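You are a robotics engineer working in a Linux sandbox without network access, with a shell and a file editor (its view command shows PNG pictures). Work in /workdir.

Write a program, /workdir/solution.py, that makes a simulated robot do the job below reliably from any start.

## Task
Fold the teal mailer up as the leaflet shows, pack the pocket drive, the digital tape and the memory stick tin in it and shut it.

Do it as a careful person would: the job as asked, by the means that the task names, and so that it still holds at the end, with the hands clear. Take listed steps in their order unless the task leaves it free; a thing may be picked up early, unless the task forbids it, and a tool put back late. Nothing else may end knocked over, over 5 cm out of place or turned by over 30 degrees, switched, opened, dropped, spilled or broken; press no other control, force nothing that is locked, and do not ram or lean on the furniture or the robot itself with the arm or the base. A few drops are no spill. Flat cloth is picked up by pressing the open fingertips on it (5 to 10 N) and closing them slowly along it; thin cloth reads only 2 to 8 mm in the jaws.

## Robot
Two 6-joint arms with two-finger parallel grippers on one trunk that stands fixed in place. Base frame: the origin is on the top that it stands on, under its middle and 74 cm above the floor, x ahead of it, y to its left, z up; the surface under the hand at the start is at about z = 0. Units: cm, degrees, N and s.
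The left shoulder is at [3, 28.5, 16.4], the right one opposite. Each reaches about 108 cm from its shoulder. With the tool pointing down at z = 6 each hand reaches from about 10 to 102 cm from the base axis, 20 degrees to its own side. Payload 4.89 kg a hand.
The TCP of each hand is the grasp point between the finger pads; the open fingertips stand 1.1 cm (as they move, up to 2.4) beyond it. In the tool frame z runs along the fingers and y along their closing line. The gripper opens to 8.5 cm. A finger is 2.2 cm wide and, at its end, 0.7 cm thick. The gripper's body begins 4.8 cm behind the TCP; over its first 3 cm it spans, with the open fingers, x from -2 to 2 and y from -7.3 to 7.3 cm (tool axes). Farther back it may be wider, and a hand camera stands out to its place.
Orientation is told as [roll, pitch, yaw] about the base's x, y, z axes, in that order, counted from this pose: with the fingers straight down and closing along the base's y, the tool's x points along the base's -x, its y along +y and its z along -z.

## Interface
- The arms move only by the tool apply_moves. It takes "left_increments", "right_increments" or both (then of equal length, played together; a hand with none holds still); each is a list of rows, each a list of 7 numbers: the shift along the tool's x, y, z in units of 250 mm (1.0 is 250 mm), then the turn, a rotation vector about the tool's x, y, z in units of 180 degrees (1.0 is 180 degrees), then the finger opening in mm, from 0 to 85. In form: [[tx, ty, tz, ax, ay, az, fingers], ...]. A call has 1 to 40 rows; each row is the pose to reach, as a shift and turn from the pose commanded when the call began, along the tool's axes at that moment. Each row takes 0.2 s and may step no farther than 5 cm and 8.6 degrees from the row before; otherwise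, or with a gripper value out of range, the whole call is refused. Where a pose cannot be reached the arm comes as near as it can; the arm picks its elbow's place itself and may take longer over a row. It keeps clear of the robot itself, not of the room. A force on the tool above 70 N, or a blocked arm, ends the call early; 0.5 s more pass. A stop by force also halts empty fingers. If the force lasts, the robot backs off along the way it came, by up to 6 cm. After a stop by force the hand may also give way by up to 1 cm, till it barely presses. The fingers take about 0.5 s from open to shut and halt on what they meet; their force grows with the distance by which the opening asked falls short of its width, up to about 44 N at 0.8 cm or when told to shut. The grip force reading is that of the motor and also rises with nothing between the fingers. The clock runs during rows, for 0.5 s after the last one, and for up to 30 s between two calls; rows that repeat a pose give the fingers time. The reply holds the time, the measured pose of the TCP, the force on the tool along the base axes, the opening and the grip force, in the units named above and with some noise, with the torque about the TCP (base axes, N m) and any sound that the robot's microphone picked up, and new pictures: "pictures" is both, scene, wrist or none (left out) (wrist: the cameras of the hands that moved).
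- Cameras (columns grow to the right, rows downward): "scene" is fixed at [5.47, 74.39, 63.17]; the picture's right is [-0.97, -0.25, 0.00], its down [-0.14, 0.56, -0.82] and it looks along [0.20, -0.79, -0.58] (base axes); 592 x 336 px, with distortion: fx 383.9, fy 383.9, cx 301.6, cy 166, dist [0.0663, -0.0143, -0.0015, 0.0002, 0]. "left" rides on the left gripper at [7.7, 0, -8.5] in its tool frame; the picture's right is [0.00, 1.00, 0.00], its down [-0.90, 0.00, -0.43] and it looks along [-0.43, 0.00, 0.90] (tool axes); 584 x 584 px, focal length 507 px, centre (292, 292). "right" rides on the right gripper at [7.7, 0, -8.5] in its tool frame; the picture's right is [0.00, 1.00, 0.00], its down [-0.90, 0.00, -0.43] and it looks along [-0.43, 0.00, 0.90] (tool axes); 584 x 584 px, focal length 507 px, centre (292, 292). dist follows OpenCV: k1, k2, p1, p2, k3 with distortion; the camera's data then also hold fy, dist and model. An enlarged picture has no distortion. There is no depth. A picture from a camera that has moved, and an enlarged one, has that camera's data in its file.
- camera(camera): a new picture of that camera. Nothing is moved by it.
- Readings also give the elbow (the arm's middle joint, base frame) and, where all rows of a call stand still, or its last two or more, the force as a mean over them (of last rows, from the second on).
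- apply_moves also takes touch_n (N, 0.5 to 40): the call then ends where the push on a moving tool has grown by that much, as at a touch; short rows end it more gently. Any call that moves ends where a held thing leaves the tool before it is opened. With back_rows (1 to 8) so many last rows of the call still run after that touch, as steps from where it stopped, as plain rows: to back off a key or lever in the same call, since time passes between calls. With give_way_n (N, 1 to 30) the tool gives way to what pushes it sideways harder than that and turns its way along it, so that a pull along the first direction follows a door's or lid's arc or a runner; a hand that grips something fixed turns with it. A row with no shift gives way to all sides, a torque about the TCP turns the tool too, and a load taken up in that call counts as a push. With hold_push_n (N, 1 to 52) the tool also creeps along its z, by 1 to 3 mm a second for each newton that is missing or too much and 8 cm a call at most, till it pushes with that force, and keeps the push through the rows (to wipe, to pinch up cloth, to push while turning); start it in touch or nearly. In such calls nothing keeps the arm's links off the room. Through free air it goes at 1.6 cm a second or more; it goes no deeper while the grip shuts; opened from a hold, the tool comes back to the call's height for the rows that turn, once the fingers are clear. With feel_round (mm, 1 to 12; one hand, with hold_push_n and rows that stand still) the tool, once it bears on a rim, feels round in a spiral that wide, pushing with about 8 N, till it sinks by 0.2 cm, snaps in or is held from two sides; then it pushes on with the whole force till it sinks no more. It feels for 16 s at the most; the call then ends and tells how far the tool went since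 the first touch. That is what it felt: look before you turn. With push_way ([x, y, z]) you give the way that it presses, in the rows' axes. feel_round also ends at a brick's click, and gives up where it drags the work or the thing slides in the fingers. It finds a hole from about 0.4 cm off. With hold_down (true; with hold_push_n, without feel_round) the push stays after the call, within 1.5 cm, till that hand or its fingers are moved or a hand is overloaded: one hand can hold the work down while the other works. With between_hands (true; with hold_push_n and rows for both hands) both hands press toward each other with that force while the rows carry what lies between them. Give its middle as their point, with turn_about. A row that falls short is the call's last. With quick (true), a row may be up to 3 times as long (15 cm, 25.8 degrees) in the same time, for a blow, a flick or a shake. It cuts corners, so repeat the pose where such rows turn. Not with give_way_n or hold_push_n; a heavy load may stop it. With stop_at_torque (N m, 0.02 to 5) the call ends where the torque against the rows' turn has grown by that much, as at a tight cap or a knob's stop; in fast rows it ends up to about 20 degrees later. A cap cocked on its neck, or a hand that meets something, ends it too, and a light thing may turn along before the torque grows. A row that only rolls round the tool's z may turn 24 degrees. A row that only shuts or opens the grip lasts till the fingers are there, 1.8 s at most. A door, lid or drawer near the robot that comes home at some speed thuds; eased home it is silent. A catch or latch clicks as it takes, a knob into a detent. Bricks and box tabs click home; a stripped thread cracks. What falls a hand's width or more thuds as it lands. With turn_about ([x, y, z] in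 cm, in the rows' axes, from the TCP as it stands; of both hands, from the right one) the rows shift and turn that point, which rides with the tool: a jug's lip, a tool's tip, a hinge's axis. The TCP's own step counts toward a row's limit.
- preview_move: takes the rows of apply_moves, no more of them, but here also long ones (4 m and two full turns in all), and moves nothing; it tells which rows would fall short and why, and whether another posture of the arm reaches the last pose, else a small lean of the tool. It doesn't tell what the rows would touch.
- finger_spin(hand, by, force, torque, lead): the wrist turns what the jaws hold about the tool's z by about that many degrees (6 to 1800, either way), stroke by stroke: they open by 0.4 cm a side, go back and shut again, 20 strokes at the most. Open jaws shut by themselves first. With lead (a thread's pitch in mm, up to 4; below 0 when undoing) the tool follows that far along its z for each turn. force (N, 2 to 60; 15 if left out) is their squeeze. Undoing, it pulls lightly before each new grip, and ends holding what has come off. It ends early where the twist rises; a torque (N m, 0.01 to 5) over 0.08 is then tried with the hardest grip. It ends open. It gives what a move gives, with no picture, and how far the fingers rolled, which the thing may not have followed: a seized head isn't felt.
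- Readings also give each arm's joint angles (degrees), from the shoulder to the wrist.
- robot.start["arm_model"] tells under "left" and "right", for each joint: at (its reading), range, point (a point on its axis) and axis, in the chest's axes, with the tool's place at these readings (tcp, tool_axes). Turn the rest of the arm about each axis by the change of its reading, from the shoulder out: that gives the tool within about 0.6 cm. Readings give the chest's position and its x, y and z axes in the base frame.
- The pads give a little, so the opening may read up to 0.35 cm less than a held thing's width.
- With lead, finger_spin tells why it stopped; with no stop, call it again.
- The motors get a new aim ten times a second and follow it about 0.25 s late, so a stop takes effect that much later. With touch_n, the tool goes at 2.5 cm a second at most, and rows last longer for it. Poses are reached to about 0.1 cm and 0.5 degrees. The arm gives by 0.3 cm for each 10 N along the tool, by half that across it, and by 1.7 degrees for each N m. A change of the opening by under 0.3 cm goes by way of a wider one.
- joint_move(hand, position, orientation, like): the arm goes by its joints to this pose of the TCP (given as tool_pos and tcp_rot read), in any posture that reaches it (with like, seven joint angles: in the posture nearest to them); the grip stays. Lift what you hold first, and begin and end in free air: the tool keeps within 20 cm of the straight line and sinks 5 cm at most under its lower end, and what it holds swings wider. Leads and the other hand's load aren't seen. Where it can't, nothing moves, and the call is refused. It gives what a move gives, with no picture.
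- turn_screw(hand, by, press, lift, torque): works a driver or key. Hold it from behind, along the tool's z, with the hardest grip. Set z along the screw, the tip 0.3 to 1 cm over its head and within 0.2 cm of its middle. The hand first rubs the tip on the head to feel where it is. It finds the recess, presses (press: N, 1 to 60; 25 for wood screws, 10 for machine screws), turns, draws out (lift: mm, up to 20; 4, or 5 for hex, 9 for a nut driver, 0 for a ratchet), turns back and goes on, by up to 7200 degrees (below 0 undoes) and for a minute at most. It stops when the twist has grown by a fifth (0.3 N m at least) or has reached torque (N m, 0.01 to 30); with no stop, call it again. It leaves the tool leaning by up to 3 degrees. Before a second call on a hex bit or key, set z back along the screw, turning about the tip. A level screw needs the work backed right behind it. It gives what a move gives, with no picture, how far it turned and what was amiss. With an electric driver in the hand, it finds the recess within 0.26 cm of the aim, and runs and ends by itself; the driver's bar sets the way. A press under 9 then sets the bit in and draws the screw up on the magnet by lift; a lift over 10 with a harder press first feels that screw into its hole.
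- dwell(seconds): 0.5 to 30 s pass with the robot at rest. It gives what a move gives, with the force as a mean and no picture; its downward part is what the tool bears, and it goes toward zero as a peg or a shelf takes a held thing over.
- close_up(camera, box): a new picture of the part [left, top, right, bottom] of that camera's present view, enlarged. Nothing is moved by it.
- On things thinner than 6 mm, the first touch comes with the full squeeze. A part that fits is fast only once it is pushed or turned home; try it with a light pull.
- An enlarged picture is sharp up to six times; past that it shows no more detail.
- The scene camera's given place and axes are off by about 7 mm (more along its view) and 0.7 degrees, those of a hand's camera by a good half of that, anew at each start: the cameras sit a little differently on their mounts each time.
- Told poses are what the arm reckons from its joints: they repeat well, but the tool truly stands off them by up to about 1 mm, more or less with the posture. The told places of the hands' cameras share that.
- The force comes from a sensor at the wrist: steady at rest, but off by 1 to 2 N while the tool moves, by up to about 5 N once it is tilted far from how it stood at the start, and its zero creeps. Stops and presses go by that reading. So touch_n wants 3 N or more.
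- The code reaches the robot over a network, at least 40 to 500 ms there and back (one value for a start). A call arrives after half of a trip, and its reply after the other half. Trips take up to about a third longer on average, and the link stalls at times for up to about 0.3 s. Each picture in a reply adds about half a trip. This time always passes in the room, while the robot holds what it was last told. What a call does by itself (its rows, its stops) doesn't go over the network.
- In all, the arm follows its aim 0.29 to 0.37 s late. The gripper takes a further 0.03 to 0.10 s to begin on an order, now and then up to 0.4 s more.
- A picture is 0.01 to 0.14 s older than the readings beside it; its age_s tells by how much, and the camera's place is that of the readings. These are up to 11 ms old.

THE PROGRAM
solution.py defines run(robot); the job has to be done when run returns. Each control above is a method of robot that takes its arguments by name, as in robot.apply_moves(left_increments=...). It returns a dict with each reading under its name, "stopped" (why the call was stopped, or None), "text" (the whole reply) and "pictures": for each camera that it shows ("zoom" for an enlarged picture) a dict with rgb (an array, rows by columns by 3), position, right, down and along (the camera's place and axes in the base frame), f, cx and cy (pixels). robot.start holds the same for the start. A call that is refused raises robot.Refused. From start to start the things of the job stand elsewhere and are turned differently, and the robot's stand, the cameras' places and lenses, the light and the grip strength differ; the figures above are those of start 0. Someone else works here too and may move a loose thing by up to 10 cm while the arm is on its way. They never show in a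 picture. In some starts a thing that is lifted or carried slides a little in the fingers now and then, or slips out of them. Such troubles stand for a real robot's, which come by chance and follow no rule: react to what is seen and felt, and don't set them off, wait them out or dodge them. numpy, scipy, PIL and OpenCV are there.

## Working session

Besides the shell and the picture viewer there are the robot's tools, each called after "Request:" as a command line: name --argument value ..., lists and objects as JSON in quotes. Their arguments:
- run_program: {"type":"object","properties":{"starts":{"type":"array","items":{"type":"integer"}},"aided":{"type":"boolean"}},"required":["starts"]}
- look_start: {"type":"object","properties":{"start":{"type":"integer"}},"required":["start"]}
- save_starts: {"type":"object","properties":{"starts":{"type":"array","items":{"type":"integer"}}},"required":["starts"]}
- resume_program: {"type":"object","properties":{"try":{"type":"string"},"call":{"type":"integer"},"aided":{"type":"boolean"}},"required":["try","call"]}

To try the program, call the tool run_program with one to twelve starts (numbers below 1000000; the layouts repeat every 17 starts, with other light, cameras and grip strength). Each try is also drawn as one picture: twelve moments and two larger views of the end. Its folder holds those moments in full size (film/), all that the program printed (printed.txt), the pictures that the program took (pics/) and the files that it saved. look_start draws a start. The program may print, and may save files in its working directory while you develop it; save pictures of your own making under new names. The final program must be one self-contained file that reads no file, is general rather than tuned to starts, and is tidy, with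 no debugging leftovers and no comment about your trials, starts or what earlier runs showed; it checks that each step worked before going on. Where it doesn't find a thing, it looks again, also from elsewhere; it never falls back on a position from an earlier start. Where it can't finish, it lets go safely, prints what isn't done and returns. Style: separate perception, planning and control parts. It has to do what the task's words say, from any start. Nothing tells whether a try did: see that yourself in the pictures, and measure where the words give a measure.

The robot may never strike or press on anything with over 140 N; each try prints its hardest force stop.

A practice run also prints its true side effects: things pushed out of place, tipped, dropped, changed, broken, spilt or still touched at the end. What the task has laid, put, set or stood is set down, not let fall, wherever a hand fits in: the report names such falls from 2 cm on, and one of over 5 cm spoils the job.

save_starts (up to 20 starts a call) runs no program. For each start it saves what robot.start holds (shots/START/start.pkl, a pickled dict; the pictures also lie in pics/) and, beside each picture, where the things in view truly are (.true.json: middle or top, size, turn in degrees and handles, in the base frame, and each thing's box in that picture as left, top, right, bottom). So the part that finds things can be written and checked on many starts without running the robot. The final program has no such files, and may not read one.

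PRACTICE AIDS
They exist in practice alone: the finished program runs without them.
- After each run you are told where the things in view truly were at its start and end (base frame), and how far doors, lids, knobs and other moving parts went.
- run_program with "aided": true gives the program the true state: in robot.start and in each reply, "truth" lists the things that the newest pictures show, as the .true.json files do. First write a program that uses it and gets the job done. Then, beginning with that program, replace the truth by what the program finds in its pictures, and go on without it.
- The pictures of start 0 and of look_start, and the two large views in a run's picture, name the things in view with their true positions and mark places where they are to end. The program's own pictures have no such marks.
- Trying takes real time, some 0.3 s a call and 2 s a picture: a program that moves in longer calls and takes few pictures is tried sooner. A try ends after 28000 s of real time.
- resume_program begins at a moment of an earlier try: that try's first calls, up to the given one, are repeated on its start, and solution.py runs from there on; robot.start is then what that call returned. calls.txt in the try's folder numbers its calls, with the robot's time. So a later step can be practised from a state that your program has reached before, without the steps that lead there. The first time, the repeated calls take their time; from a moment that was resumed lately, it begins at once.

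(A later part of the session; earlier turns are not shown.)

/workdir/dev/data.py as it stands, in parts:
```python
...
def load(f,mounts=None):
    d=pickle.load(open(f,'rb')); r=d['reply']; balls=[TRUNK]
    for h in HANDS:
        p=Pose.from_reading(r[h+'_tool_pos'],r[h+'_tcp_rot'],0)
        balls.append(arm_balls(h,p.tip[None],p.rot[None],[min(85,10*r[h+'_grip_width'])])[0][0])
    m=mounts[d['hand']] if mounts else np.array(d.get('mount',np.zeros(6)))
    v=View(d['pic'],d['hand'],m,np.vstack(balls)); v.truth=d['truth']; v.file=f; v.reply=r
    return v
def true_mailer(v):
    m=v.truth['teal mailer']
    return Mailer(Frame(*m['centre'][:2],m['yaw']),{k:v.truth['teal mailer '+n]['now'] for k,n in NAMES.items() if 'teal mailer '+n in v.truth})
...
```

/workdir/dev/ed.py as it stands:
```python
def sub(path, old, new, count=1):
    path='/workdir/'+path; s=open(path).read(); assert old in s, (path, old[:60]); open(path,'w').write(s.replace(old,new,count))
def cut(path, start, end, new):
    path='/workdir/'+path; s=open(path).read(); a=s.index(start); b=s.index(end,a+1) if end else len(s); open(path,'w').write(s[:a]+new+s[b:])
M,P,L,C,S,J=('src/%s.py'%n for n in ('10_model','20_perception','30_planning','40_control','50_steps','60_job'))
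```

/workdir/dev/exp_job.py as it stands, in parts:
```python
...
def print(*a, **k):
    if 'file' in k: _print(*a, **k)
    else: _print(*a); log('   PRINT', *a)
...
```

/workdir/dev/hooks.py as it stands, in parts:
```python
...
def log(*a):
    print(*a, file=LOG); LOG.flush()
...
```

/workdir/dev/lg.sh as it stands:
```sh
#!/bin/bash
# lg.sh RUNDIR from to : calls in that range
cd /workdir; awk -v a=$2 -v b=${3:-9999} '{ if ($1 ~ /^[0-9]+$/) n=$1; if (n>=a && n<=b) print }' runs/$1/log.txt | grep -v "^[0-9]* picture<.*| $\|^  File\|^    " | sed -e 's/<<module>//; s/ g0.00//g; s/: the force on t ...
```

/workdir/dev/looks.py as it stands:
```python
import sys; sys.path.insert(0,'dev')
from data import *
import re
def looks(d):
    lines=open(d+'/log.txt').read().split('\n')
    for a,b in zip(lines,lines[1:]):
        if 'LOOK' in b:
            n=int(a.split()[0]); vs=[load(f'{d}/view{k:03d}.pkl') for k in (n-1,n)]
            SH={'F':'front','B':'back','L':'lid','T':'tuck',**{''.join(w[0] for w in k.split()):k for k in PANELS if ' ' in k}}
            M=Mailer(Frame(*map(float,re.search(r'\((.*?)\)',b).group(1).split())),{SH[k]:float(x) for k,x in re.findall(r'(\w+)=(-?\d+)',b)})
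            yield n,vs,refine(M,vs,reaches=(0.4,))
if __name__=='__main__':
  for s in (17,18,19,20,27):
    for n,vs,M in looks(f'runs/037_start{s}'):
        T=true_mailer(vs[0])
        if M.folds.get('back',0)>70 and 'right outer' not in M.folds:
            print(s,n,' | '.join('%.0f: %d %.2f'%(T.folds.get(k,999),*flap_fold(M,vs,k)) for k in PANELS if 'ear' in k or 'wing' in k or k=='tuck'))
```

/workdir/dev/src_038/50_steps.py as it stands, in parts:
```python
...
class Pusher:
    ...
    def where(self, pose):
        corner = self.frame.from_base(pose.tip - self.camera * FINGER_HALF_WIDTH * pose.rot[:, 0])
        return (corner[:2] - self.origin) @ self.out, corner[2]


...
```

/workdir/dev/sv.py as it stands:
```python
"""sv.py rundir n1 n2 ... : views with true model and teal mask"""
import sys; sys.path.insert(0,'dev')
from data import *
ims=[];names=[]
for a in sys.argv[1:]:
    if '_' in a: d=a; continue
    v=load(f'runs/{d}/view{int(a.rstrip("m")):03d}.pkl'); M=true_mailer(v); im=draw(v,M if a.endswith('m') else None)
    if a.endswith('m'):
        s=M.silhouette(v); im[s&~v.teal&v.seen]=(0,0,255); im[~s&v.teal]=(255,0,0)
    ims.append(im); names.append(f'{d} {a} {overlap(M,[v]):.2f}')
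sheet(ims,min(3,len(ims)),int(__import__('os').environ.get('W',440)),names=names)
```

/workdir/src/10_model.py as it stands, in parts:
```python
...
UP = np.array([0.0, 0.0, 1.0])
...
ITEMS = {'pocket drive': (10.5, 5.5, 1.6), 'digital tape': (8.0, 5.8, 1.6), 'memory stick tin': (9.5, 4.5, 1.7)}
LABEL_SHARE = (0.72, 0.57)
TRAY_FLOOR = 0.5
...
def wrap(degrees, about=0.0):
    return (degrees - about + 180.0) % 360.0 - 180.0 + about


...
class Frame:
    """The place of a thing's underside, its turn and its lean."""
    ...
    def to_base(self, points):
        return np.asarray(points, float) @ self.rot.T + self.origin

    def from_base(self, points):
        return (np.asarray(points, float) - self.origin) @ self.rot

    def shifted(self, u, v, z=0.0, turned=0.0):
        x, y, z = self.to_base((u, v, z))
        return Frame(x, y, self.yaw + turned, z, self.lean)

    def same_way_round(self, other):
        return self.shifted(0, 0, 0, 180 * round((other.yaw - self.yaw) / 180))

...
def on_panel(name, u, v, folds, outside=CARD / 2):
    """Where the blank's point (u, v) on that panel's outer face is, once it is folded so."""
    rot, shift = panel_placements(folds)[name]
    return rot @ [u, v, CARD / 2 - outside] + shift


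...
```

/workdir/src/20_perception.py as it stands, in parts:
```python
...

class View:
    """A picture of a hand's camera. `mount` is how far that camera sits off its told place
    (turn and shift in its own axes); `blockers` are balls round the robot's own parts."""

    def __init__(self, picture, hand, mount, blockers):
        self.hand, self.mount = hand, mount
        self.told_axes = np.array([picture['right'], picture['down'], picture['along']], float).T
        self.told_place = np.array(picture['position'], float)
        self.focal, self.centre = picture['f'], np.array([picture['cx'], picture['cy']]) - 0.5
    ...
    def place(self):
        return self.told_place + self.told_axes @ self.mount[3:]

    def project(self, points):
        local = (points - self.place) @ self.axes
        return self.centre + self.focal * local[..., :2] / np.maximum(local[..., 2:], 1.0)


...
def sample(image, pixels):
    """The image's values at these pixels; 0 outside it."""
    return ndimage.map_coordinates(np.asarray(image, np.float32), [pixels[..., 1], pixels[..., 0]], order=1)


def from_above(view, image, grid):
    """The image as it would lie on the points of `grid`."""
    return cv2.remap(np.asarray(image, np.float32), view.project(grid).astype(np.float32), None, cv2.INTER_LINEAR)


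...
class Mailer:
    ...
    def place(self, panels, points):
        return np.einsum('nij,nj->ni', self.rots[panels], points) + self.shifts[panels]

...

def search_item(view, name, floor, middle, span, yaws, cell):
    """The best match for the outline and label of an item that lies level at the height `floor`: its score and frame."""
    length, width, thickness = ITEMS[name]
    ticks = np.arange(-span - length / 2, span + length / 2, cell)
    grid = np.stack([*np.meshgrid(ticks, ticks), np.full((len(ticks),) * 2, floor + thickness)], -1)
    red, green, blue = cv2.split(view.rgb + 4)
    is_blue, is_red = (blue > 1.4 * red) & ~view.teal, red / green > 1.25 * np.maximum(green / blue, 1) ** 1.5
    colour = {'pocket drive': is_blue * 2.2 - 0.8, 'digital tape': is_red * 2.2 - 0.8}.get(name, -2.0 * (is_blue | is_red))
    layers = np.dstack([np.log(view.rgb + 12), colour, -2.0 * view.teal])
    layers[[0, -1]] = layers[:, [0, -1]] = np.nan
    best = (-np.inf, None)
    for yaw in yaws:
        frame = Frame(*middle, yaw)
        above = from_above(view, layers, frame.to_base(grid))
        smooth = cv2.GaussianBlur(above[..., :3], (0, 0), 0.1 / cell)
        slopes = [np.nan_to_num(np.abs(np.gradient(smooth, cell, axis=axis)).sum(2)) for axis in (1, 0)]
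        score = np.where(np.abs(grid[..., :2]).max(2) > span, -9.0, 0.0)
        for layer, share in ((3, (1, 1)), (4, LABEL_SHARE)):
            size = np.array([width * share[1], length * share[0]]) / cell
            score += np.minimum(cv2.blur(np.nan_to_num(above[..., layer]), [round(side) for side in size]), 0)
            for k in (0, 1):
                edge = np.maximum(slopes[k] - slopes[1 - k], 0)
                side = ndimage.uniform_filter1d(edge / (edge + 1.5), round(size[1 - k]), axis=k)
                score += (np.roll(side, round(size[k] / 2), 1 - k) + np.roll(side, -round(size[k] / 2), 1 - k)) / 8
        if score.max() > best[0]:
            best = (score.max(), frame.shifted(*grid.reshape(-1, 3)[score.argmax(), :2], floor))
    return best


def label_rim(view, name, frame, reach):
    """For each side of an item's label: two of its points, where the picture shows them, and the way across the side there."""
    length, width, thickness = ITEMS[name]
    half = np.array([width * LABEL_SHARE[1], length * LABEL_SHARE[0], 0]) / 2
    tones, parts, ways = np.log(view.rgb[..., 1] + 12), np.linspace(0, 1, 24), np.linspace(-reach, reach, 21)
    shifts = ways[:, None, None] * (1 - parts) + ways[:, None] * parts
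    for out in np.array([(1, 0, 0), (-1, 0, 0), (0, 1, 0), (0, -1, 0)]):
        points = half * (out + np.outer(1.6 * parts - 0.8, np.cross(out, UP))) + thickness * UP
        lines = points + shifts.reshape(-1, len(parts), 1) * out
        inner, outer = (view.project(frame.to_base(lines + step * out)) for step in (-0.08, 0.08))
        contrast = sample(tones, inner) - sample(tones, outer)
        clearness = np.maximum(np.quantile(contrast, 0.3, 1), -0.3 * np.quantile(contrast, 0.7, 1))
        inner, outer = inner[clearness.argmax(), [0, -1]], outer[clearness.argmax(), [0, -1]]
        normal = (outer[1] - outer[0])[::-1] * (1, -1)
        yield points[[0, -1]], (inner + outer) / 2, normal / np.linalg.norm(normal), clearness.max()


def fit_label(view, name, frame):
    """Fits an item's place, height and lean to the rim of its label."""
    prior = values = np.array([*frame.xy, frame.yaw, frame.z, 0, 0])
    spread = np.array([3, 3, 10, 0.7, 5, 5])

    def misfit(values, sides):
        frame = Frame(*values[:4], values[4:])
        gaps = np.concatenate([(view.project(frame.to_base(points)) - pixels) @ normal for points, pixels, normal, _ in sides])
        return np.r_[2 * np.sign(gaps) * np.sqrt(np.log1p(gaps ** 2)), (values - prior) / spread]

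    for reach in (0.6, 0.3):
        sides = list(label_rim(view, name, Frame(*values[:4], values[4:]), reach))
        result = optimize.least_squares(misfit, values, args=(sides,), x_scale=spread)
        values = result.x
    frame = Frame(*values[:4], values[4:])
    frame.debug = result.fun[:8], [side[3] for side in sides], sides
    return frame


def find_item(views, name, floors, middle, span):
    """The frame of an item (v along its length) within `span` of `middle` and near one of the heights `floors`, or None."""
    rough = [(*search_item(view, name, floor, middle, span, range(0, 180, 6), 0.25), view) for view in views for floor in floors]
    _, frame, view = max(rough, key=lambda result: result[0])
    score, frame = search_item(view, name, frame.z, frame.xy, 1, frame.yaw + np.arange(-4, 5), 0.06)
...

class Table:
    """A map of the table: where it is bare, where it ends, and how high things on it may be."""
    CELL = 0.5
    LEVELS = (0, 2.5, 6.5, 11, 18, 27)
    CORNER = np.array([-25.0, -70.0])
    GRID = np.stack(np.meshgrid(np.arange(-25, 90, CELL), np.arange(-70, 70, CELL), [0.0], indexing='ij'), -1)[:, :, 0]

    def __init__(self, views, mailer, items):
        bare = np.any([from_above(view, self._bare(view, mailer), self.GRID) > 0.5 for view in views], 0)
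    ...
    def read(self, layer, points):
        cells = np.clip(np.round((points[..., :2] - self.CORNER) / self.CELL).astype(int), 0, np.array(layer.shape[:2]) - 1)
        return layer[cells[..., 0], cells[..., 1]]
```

```bash
cd /workdir && W=380 python dev/sv.py 038_start115 242 268 038_start21 312 314 322 038_start23 307
```

```text
(no output)
```

View /workdir/tmp/v.png

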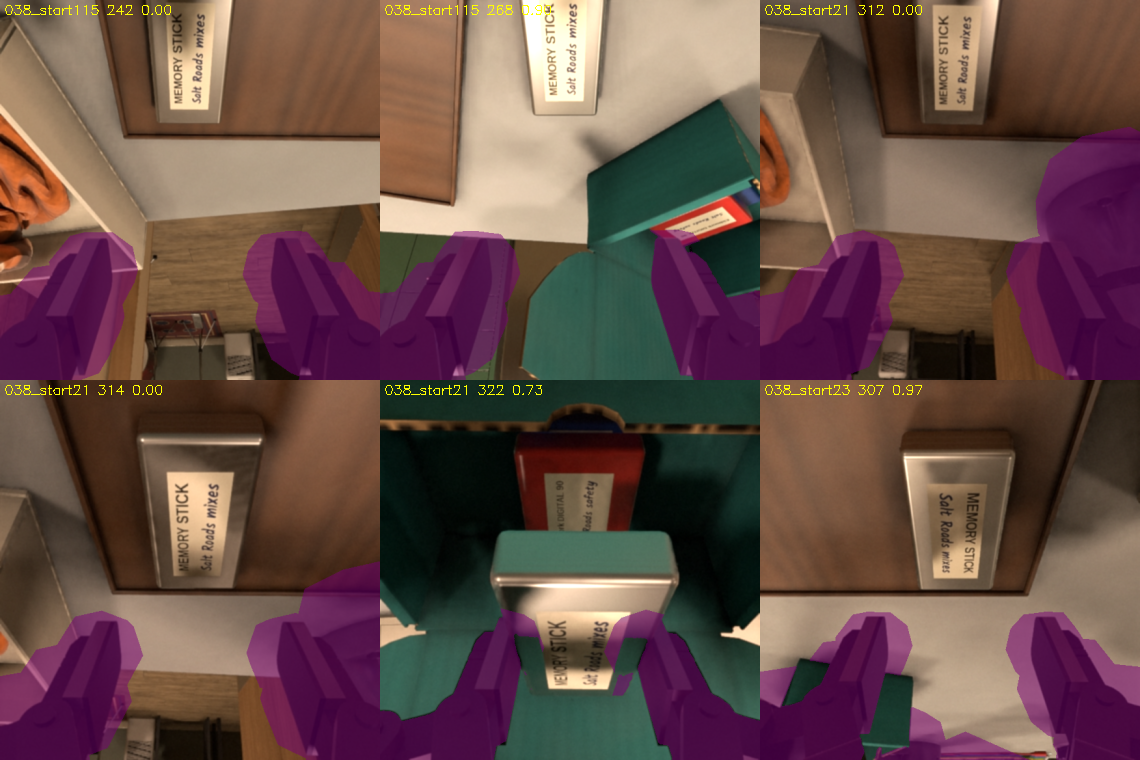

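```bash
cd /workdir && python - <<'E'
import sys; sys.path.insert(0,'dev')
from ed import *
sub(M,"LABEL_SHARE = (0.72, 0.57)","LABEL_SHARE = (0.705, 0.555)")
cut(P,'def search_item(','def label_rim(','''def search_item(view, name, frames, span, cell):
    """The best match for an item's outline and label within `span` of any of these frames: its score and frame."""
    length, width, thickness = ITEMS[name]
    ticks = np.arange(-span - length / 2 - 0.5, span + length / 2 + 0.5, cell)
    grid = np.stack([*np.meshgrid(ticks, ticks), np.full((len(ticks),) * 2, thickness)], -1)
    red, green, blue = cv2.split(view.rgb + 4)
    is_blue, is_red = (blue > 1.4 * red) & ~view.teal, red / green > 1.25 * np.maximum(green / blue, 1) ** 1.5
    colour = {'pocket drive': is_blue * 2.2 - 0.8, 'digital tape': is_red * 2.2 - 0.8}.get(name, -2.0 * (is_blue | is_red))
    layers = np.dstack([np.log(view.rgb + 12), colour, -2.0 * view.teal]).astype(np.float32)
    layers[[0, -1]] = layers[:, [0, -1]] = np.nan
    best = (-np.inf, None)
    for frame in frames:
        above = from_above(view, layers, frame.to_base(grid))
        smooth = cv2.GaussianBlur(above[..., :3], (0, 0), 0.1 / cell)
        slopes = [np.nan_to_num(np.abs(np.gradient(smooth, cell, axis=axis)).sum(2)) for axis in (1, 0)]
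        score = np.where(np.abs(grid[..., :2]).max(2) > span, -9.0, 0.0)
        for layer, share in ((3, (1, 1)), (4, LABEL_SHARE)):
            size = np.array([width * share[1], length * share[0]]) / cell
            score += np.minimum(cv2.blur(np.nan_to_num(above[..., layer]), [round(side) for side in size]), 0)
            for k in (0, 1):
                edge = np.maximum(slopes[k] - slopes[1 - k], 0)
                side = ndimage.uniform_filter1d(edge / (edge + 1.5), round(size[1 - k]), axis=k)
                score += (np.roll(side, round(size[k] / 2), 1 - k) + np.roll(side, -round(size[k] / 2), 1 - k)) / 8
        if score.max() > best[0]:
            best = (score.max(), frame.shifted(*grid.reshape(-1, 3)[score.argmax(), :2]))
    return best


def find_item(views, name, floor, middle, span):
    """The frame of an item (v along its length) that lies at the height `floor` within `span` of `middle`, or None."""
    frames = [Frame(*middle, yaw, floor) for yaw in range(0, 180, 6)]
    _, frame, view = max([(*search_item(view, name, frames, span, 0.25), view) for view in views], key=lambda fit: fit[0])
    score, frame = search_item(view, name, [frame.shifted(turned=turned) for turned in range(-4, 5)], 1, 0.06)
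    return frame if score > LIKELY_ITEM else None


''')
sub(M,"def shifted(self, u, v, z=0.0, turned=0.0):","def shifted(self, u=0.0, v=0.0, z=0.0, turned=0.0):")
sub(M,"self.shifted(0, 0, 0, 180 * round(","self.shifted(turned=180 * round(")
cut(P,'def label_rim(','class Table:','''def label_rim(view, name, frame, reach):
    """For each side of an item's label: two of its points, the line on which the picture shows them, and its normal."""
    length, width, thickness = ITEMS[name]
    half = np.array([width * LABEL_SHARE[1], length * LABEL_SHARE[0], 0]) / 2
    tones, parts, ways = np.log(view.rgb[..., 1] + 12), np.linspace(0, 1, 24), np.linspace(-reach, reach, 21)
    shifts = ways[:, None, None] * (1 - parts) + ways[:, None] * parts
    for out in np.array([(1, 0, 0), (-1, 0, 0), (0, 1, 0), (0, -1, 0)]):
        points = half * (out + np.outer(1.6 * parts - 0.8, np.cross(out, UP))) + thickness * UP
        lines = points + shifts.reshape(-1, len(parts), 1) * out
        inner, outer = (view.project(frame.to_base(lines + step * out)) for step in (-0.08, 0.08))
        best = np.argmax(np.quantile(sample(tones, inner) - sample(tones, outer), 0.3, 1)), [0, -1]
        normal = np.subtract(*outer[best])[::-1] * (1, -1)
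        yield points[[0, -1]], (inner[best] + outer[best]) / 2, normal / np.linalg.norm(normal)


def fit_label(view, name, frame):
    """Fits an item's place, height and lean to the rim of its label."""
    prior = values = np.array([*frame.xy, frame.yaw, frame.z, 0, 0])
    spread = np.array([3, 3, 10, 0.7, 5, 5])

    def misfit(values, sides):
        frame = Frame(*values[:4], values[4:])
        gaps = np.concatenate([(view.project(frame.to_base(points)) - pixels) @ normal for points, pixels, normal in sides])
        return np.r_[2 * np.sign(gaps) * np.sqrt(np.log1p(gaps ** 2)), (values - prior) / spread]

    for reach in (0.6, 0.3):
        sides = list(label_rim(view, name, Frame(*values[:4], values[4:]), reach))
        values = optimize.least_squares(misfit, values, args=(sides,), x_scale=spread).x
    return Frame(*values[:4], values[4:])


def measure_item(view, name, guess):
    """The frame of an item that is close to the camera and near to `guess`, or None."""
    fits = []
    for rise in (-0.8, 0, 0.8):
        frames = [Frame(*guess.xy, guess.yaw + turned, guess.z + rise) for turned in range(-9, 10, 3)]
        level = search_item(view, name, frames, 3, 0.15)[1]
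        fits += [level, fit_label(view, name, level)]
    score, frame = search_item(view, name, fits, 0.1, 0.06)
    frame.score = score
    return frame


''')
sub(P,"class View:","LIKELY_ITEM = 0.37           # the least score of a match that counts as an item\n\n\nclass View:")
E
cat > dev/items_test.py <<'E'
import sys; sys.path.insert(0,'dev')
from data import *
import re
def close_views(pat):
    for d in sorted(glob.glob('runs/'+pat)):
        lines=open(d+'/log.txt').read().split('\n')
        for z,a,b in zip(lines,lines[1:],lines[2:]):
            if 'ITEM' in b and 'picture' in a and ('hover_over' in z or 'carry' in z):
                name=[n for n in ITEMS if n in b][0]
                yield d[5:],int(a.split()[0]),name,'carry' in z
if __name__=='__main__':
  E=[];absent=[];rng=np.random.default_rng(0)
  for d,n,name,held in close_views(sys.argv[1]):
    v=load(f'runs/{d}/view{n:03d}.pkl'); T=v.truth[name]; c=np.array(T['centre']); t=time.time()
    if not held and v.place[2]>15: continue
    g=Frame(*(c[:2]+rng.normal(0,0.5,2)),T['yaw']+90+rng.normal(0,2),9.95 if held else 0.5)
    f=measure_item(v,name,g); t=time.time()-t
    e=-f.from_base(c)+(0,0,ITEMS[name][2]/2); tilt=np.linalg.norm(f.lean)-T['tilt']
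    E.append([*e,tilt,wrap(2*(f.yaw-T['yaw']-90))/2,f.score,t])
    if not held: absent.append(measure_item(v,name,g.shifted(rng.choice([-5,5]),rng.uniform(-3,6))).score)
    if np.abs(e).max()>0.4 or f.score<0.55 or abs(tilt)>2: print(d,n,name[-5:],'H' if held else '','sc %.2f'%f.score,e,'tilt %.0f/%d'%(np.linalg.norm(f.lean),T['tilt']))
  E=np.array(E); print(len(E),'mean',E.mean(0),'sd',E.std(0)); print('absent',np.sort(absent)[-8:])
E
python dev/items_test.py '03[578]_*'
```

```text
037_start19 192 drive H sc 0.69 [-0.16 -0.51 -0.05] tilt 0/0
037_start19 215 drive H sc 0.59 [-0.1  -0.93 -0.25] tilt 0/0
037_start19 234  tape H sc 0.72 [-0.08 -0.52 -0.05] tilt 0/0
037_start19 254  tape H sc 0.73 [-0.06 -0.47 -0.15] tilt 0/0
037_start24 183 drive H sc 0.59 [-0.15  0.65  0.05] tilt 0/0
037_start24 195  tape  sc 0.75 [-0.12  0.46  0.  ] tilt 0/0
037_start24 215  tape  sc 0.74 [-0.03  0.5   0.  ] tilt 0/0
038_start115 252 k tin H sc 0.60 [ 0.01  0.41 -0.  ] tilt 0/0
038_start21 264 k tin H sc 0.49 [-0.24  0.23 -0.  ] tilt 0/0
038_start21 293 k tin H sc 0.51 [-0.26  0.1  -0.  ] tilt 0/0
038_start21 322 k tin H sc 0.44 [-0.25 -1.8   0.22] tilt 2/0
038_start23 315 k tin H sc 0.62 [ 0.05 -0.67 -0.2 ] tilt 0/0
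51 mean [-0.04 -0.05  0.01  0.25  0.25  0.67  0.26] sd [0.16 0.38 0.14 0.34 0.65 0.07 0.03]
absent [0.37 0.38 0.38 0.4  0.4  0.44 0.47 0.52]
```

```bash
cd /workdir && W=170 dev/lg.sh 038_start115 208 216 | grep -v ITEM; W=170 dev/lg.sh 037_start20 238 243; W=170 dev/lg.sh 037_start19 211 216;  grep -h "LOOK" runs/038_start115/log.txt | tail -5 | head -1 | cut -c1-60
```

```text
208 pick_item<fetch 563.8 lf(0 1 2) R(24.0 18.1 0.85) g5.47 f(0 -1 0) | drive[53.4, -15.1, 1.4] y125 t0 tin[39.5, -25.0, 1.4] y125 t0
209 carry<pick_item 566.1 lf(0 1 2) R(24.1 18.0 10.30) g5.47 f(0 -1 -2) | drive[53.3, -15.2, 10.9] y125 t0
210 picture<view None | drive[53.3, -15.2, 10.8] y125 t0
211 carry<fetch 572.4 R(-0.1 0.4 10.29) g5.47 f(0 2 -1) | drive[31.9, 7.6, 10.6] y6 t2
214 carry<set_item_down 576.1 lf(0 0 2) R(-0.1 1.8 1.85) g5.47 f(0 1 -1) | M[32.5, 7.6, 0.2] y-84 t0 drive[33.3, 7.8, 2.1] y6 t2
215 feel<set_item_down 579.2 lf(0 0 2) R(0.0 1.6 1.00) g5.47 f(0 1 1) stopped in row 11 | M[32.6, 7.7, 0.2] y-84 t0 drive[33.3, 7.7, 1.3] y6 t2
216 set_item_down<fetch 581.5 lf(0 1 2) R(0.1 1.6 8.85) g6.91 f(1 0 0) | drive[33.3, 7.7, 1.1] y6 t0
238 feel<pick_item 605.0 L(-37.6 -18.5 0.24) g7.20 f(0 0 1) stopped in row 9 | tin[25.1, 26.4, 1.3] y-89 t0
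239 pick_item<pack 607.2 L(-37.5 -18.5 0.81) g5.80 f(1 0 -1) | tape[17.2, 26.4, 1.3] y-89 t0 tin[25.1, 26.4, 1.4] y-89 t0
240 carry<pick_item 609.5 L(-37.6 -18.7 10.24) g5.80 f(0 1 -2) | tape[17.0, 26.4, 10.7] y-89 t0
241 carry<pack 614.4 L(0.1 -2.5 10.34) g5.80 f(0 1 0) | tape[32.5, -10.5, 10.3] y-180 t2
 ITEM digital tape (32.1 -10.8 92) err (-0.32 0.38) 0.1s
211 feel<pick_item 543.2 R(36.7 24.5 0.33) g6.90 f(-1 -1 3) stopped in row 9 | tin[46.2, -25.1, 1.3] y133 t0
212 pick_item<pack 545.0 R(36.7 24.4 0.91) g5.50 f(0 1 0) | drive[58.6, -13.1, 1.5] y133 t0 tin[46.2, -25.1, 1.4] y133 t0
213 carry<pick_item 547.1 R(36.8 24.4 10.34) g5.50 f(0 1 0) | drive[58.6, -13.3, 11.0] y133 t0
214 carry<pack 552.7 R(-0.2 -2.3 10.38) g5.50 f(-1 -1 -1) | drive[26.3, 20.6, 11.0] y6 t0
 ITEM pocket drive (27.3 20.6 96) err (-0.10 -0.98) 0.2s
   LOOK (32.4 7.7 -84) err (-0.06 -0.01) -0.1 ag 0.98 F=90 l
```

```bash
cd /workdir && cat > tmp/t2.py <<'E'
import sys; sys.path.insert(0,'dev')
from data import *
from looks import looks
for d in sorted(glob.glob('runs/03[78]_*')):
    out=[]
    for n,vs,M in looks(d):
        if 'left outer' not in M.folds: continue
        T=true_mailer(vs[0])
        e=[T.frame.from_base(m.frame.to_base(on_panel('tuck',0,31.7,m.folds))) for m in (M,T)]
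        out.append('%.1f/%.1f'%tuple((e[0]-e[1])[1:]))
    print(d[5:],*out)
E
python tmp/t2.py
```

```text
037_start17
037_start18
037_start19 -0.3/0.0 0.0/0.0 0.1/0.1 0.6/0.1 0.1/0.1
037_start20 -0.1/0.1 0.0/0.1 0.1/0.1
037_start24 -0.1/0.0 0.0/0.0 0.0/0.0
037_start27 -0.3/0.0 -0.0/0.0 -0.1/0.0
038_start115 -0.2/0.1 -0.0/0.1 -0.0/0.1 -0.0/0.1 -0.0/0.1 -0.0/0.1
038_start21 -0.2/0.0 -0.1/0.0 -0.1/0.0 -0.1/0.0 -0.1/0.0
038_start22
038_start23 -0.2/0.0 -0.1/0.0 -0.1/0.0 -0.1/0.0 0.2/0.1 -0.2/0.0 -0.2/0.0 0.1/0.1 0.2/0.1 -0.1/0.0 -0.1/-0.1 -0.1/-0.1 -0.1/-0.1 0.8/-1.4
038_start25
038_start26 -0.3/0.0 0.1/0.1 0.1/0.1 0.1/0.1
```

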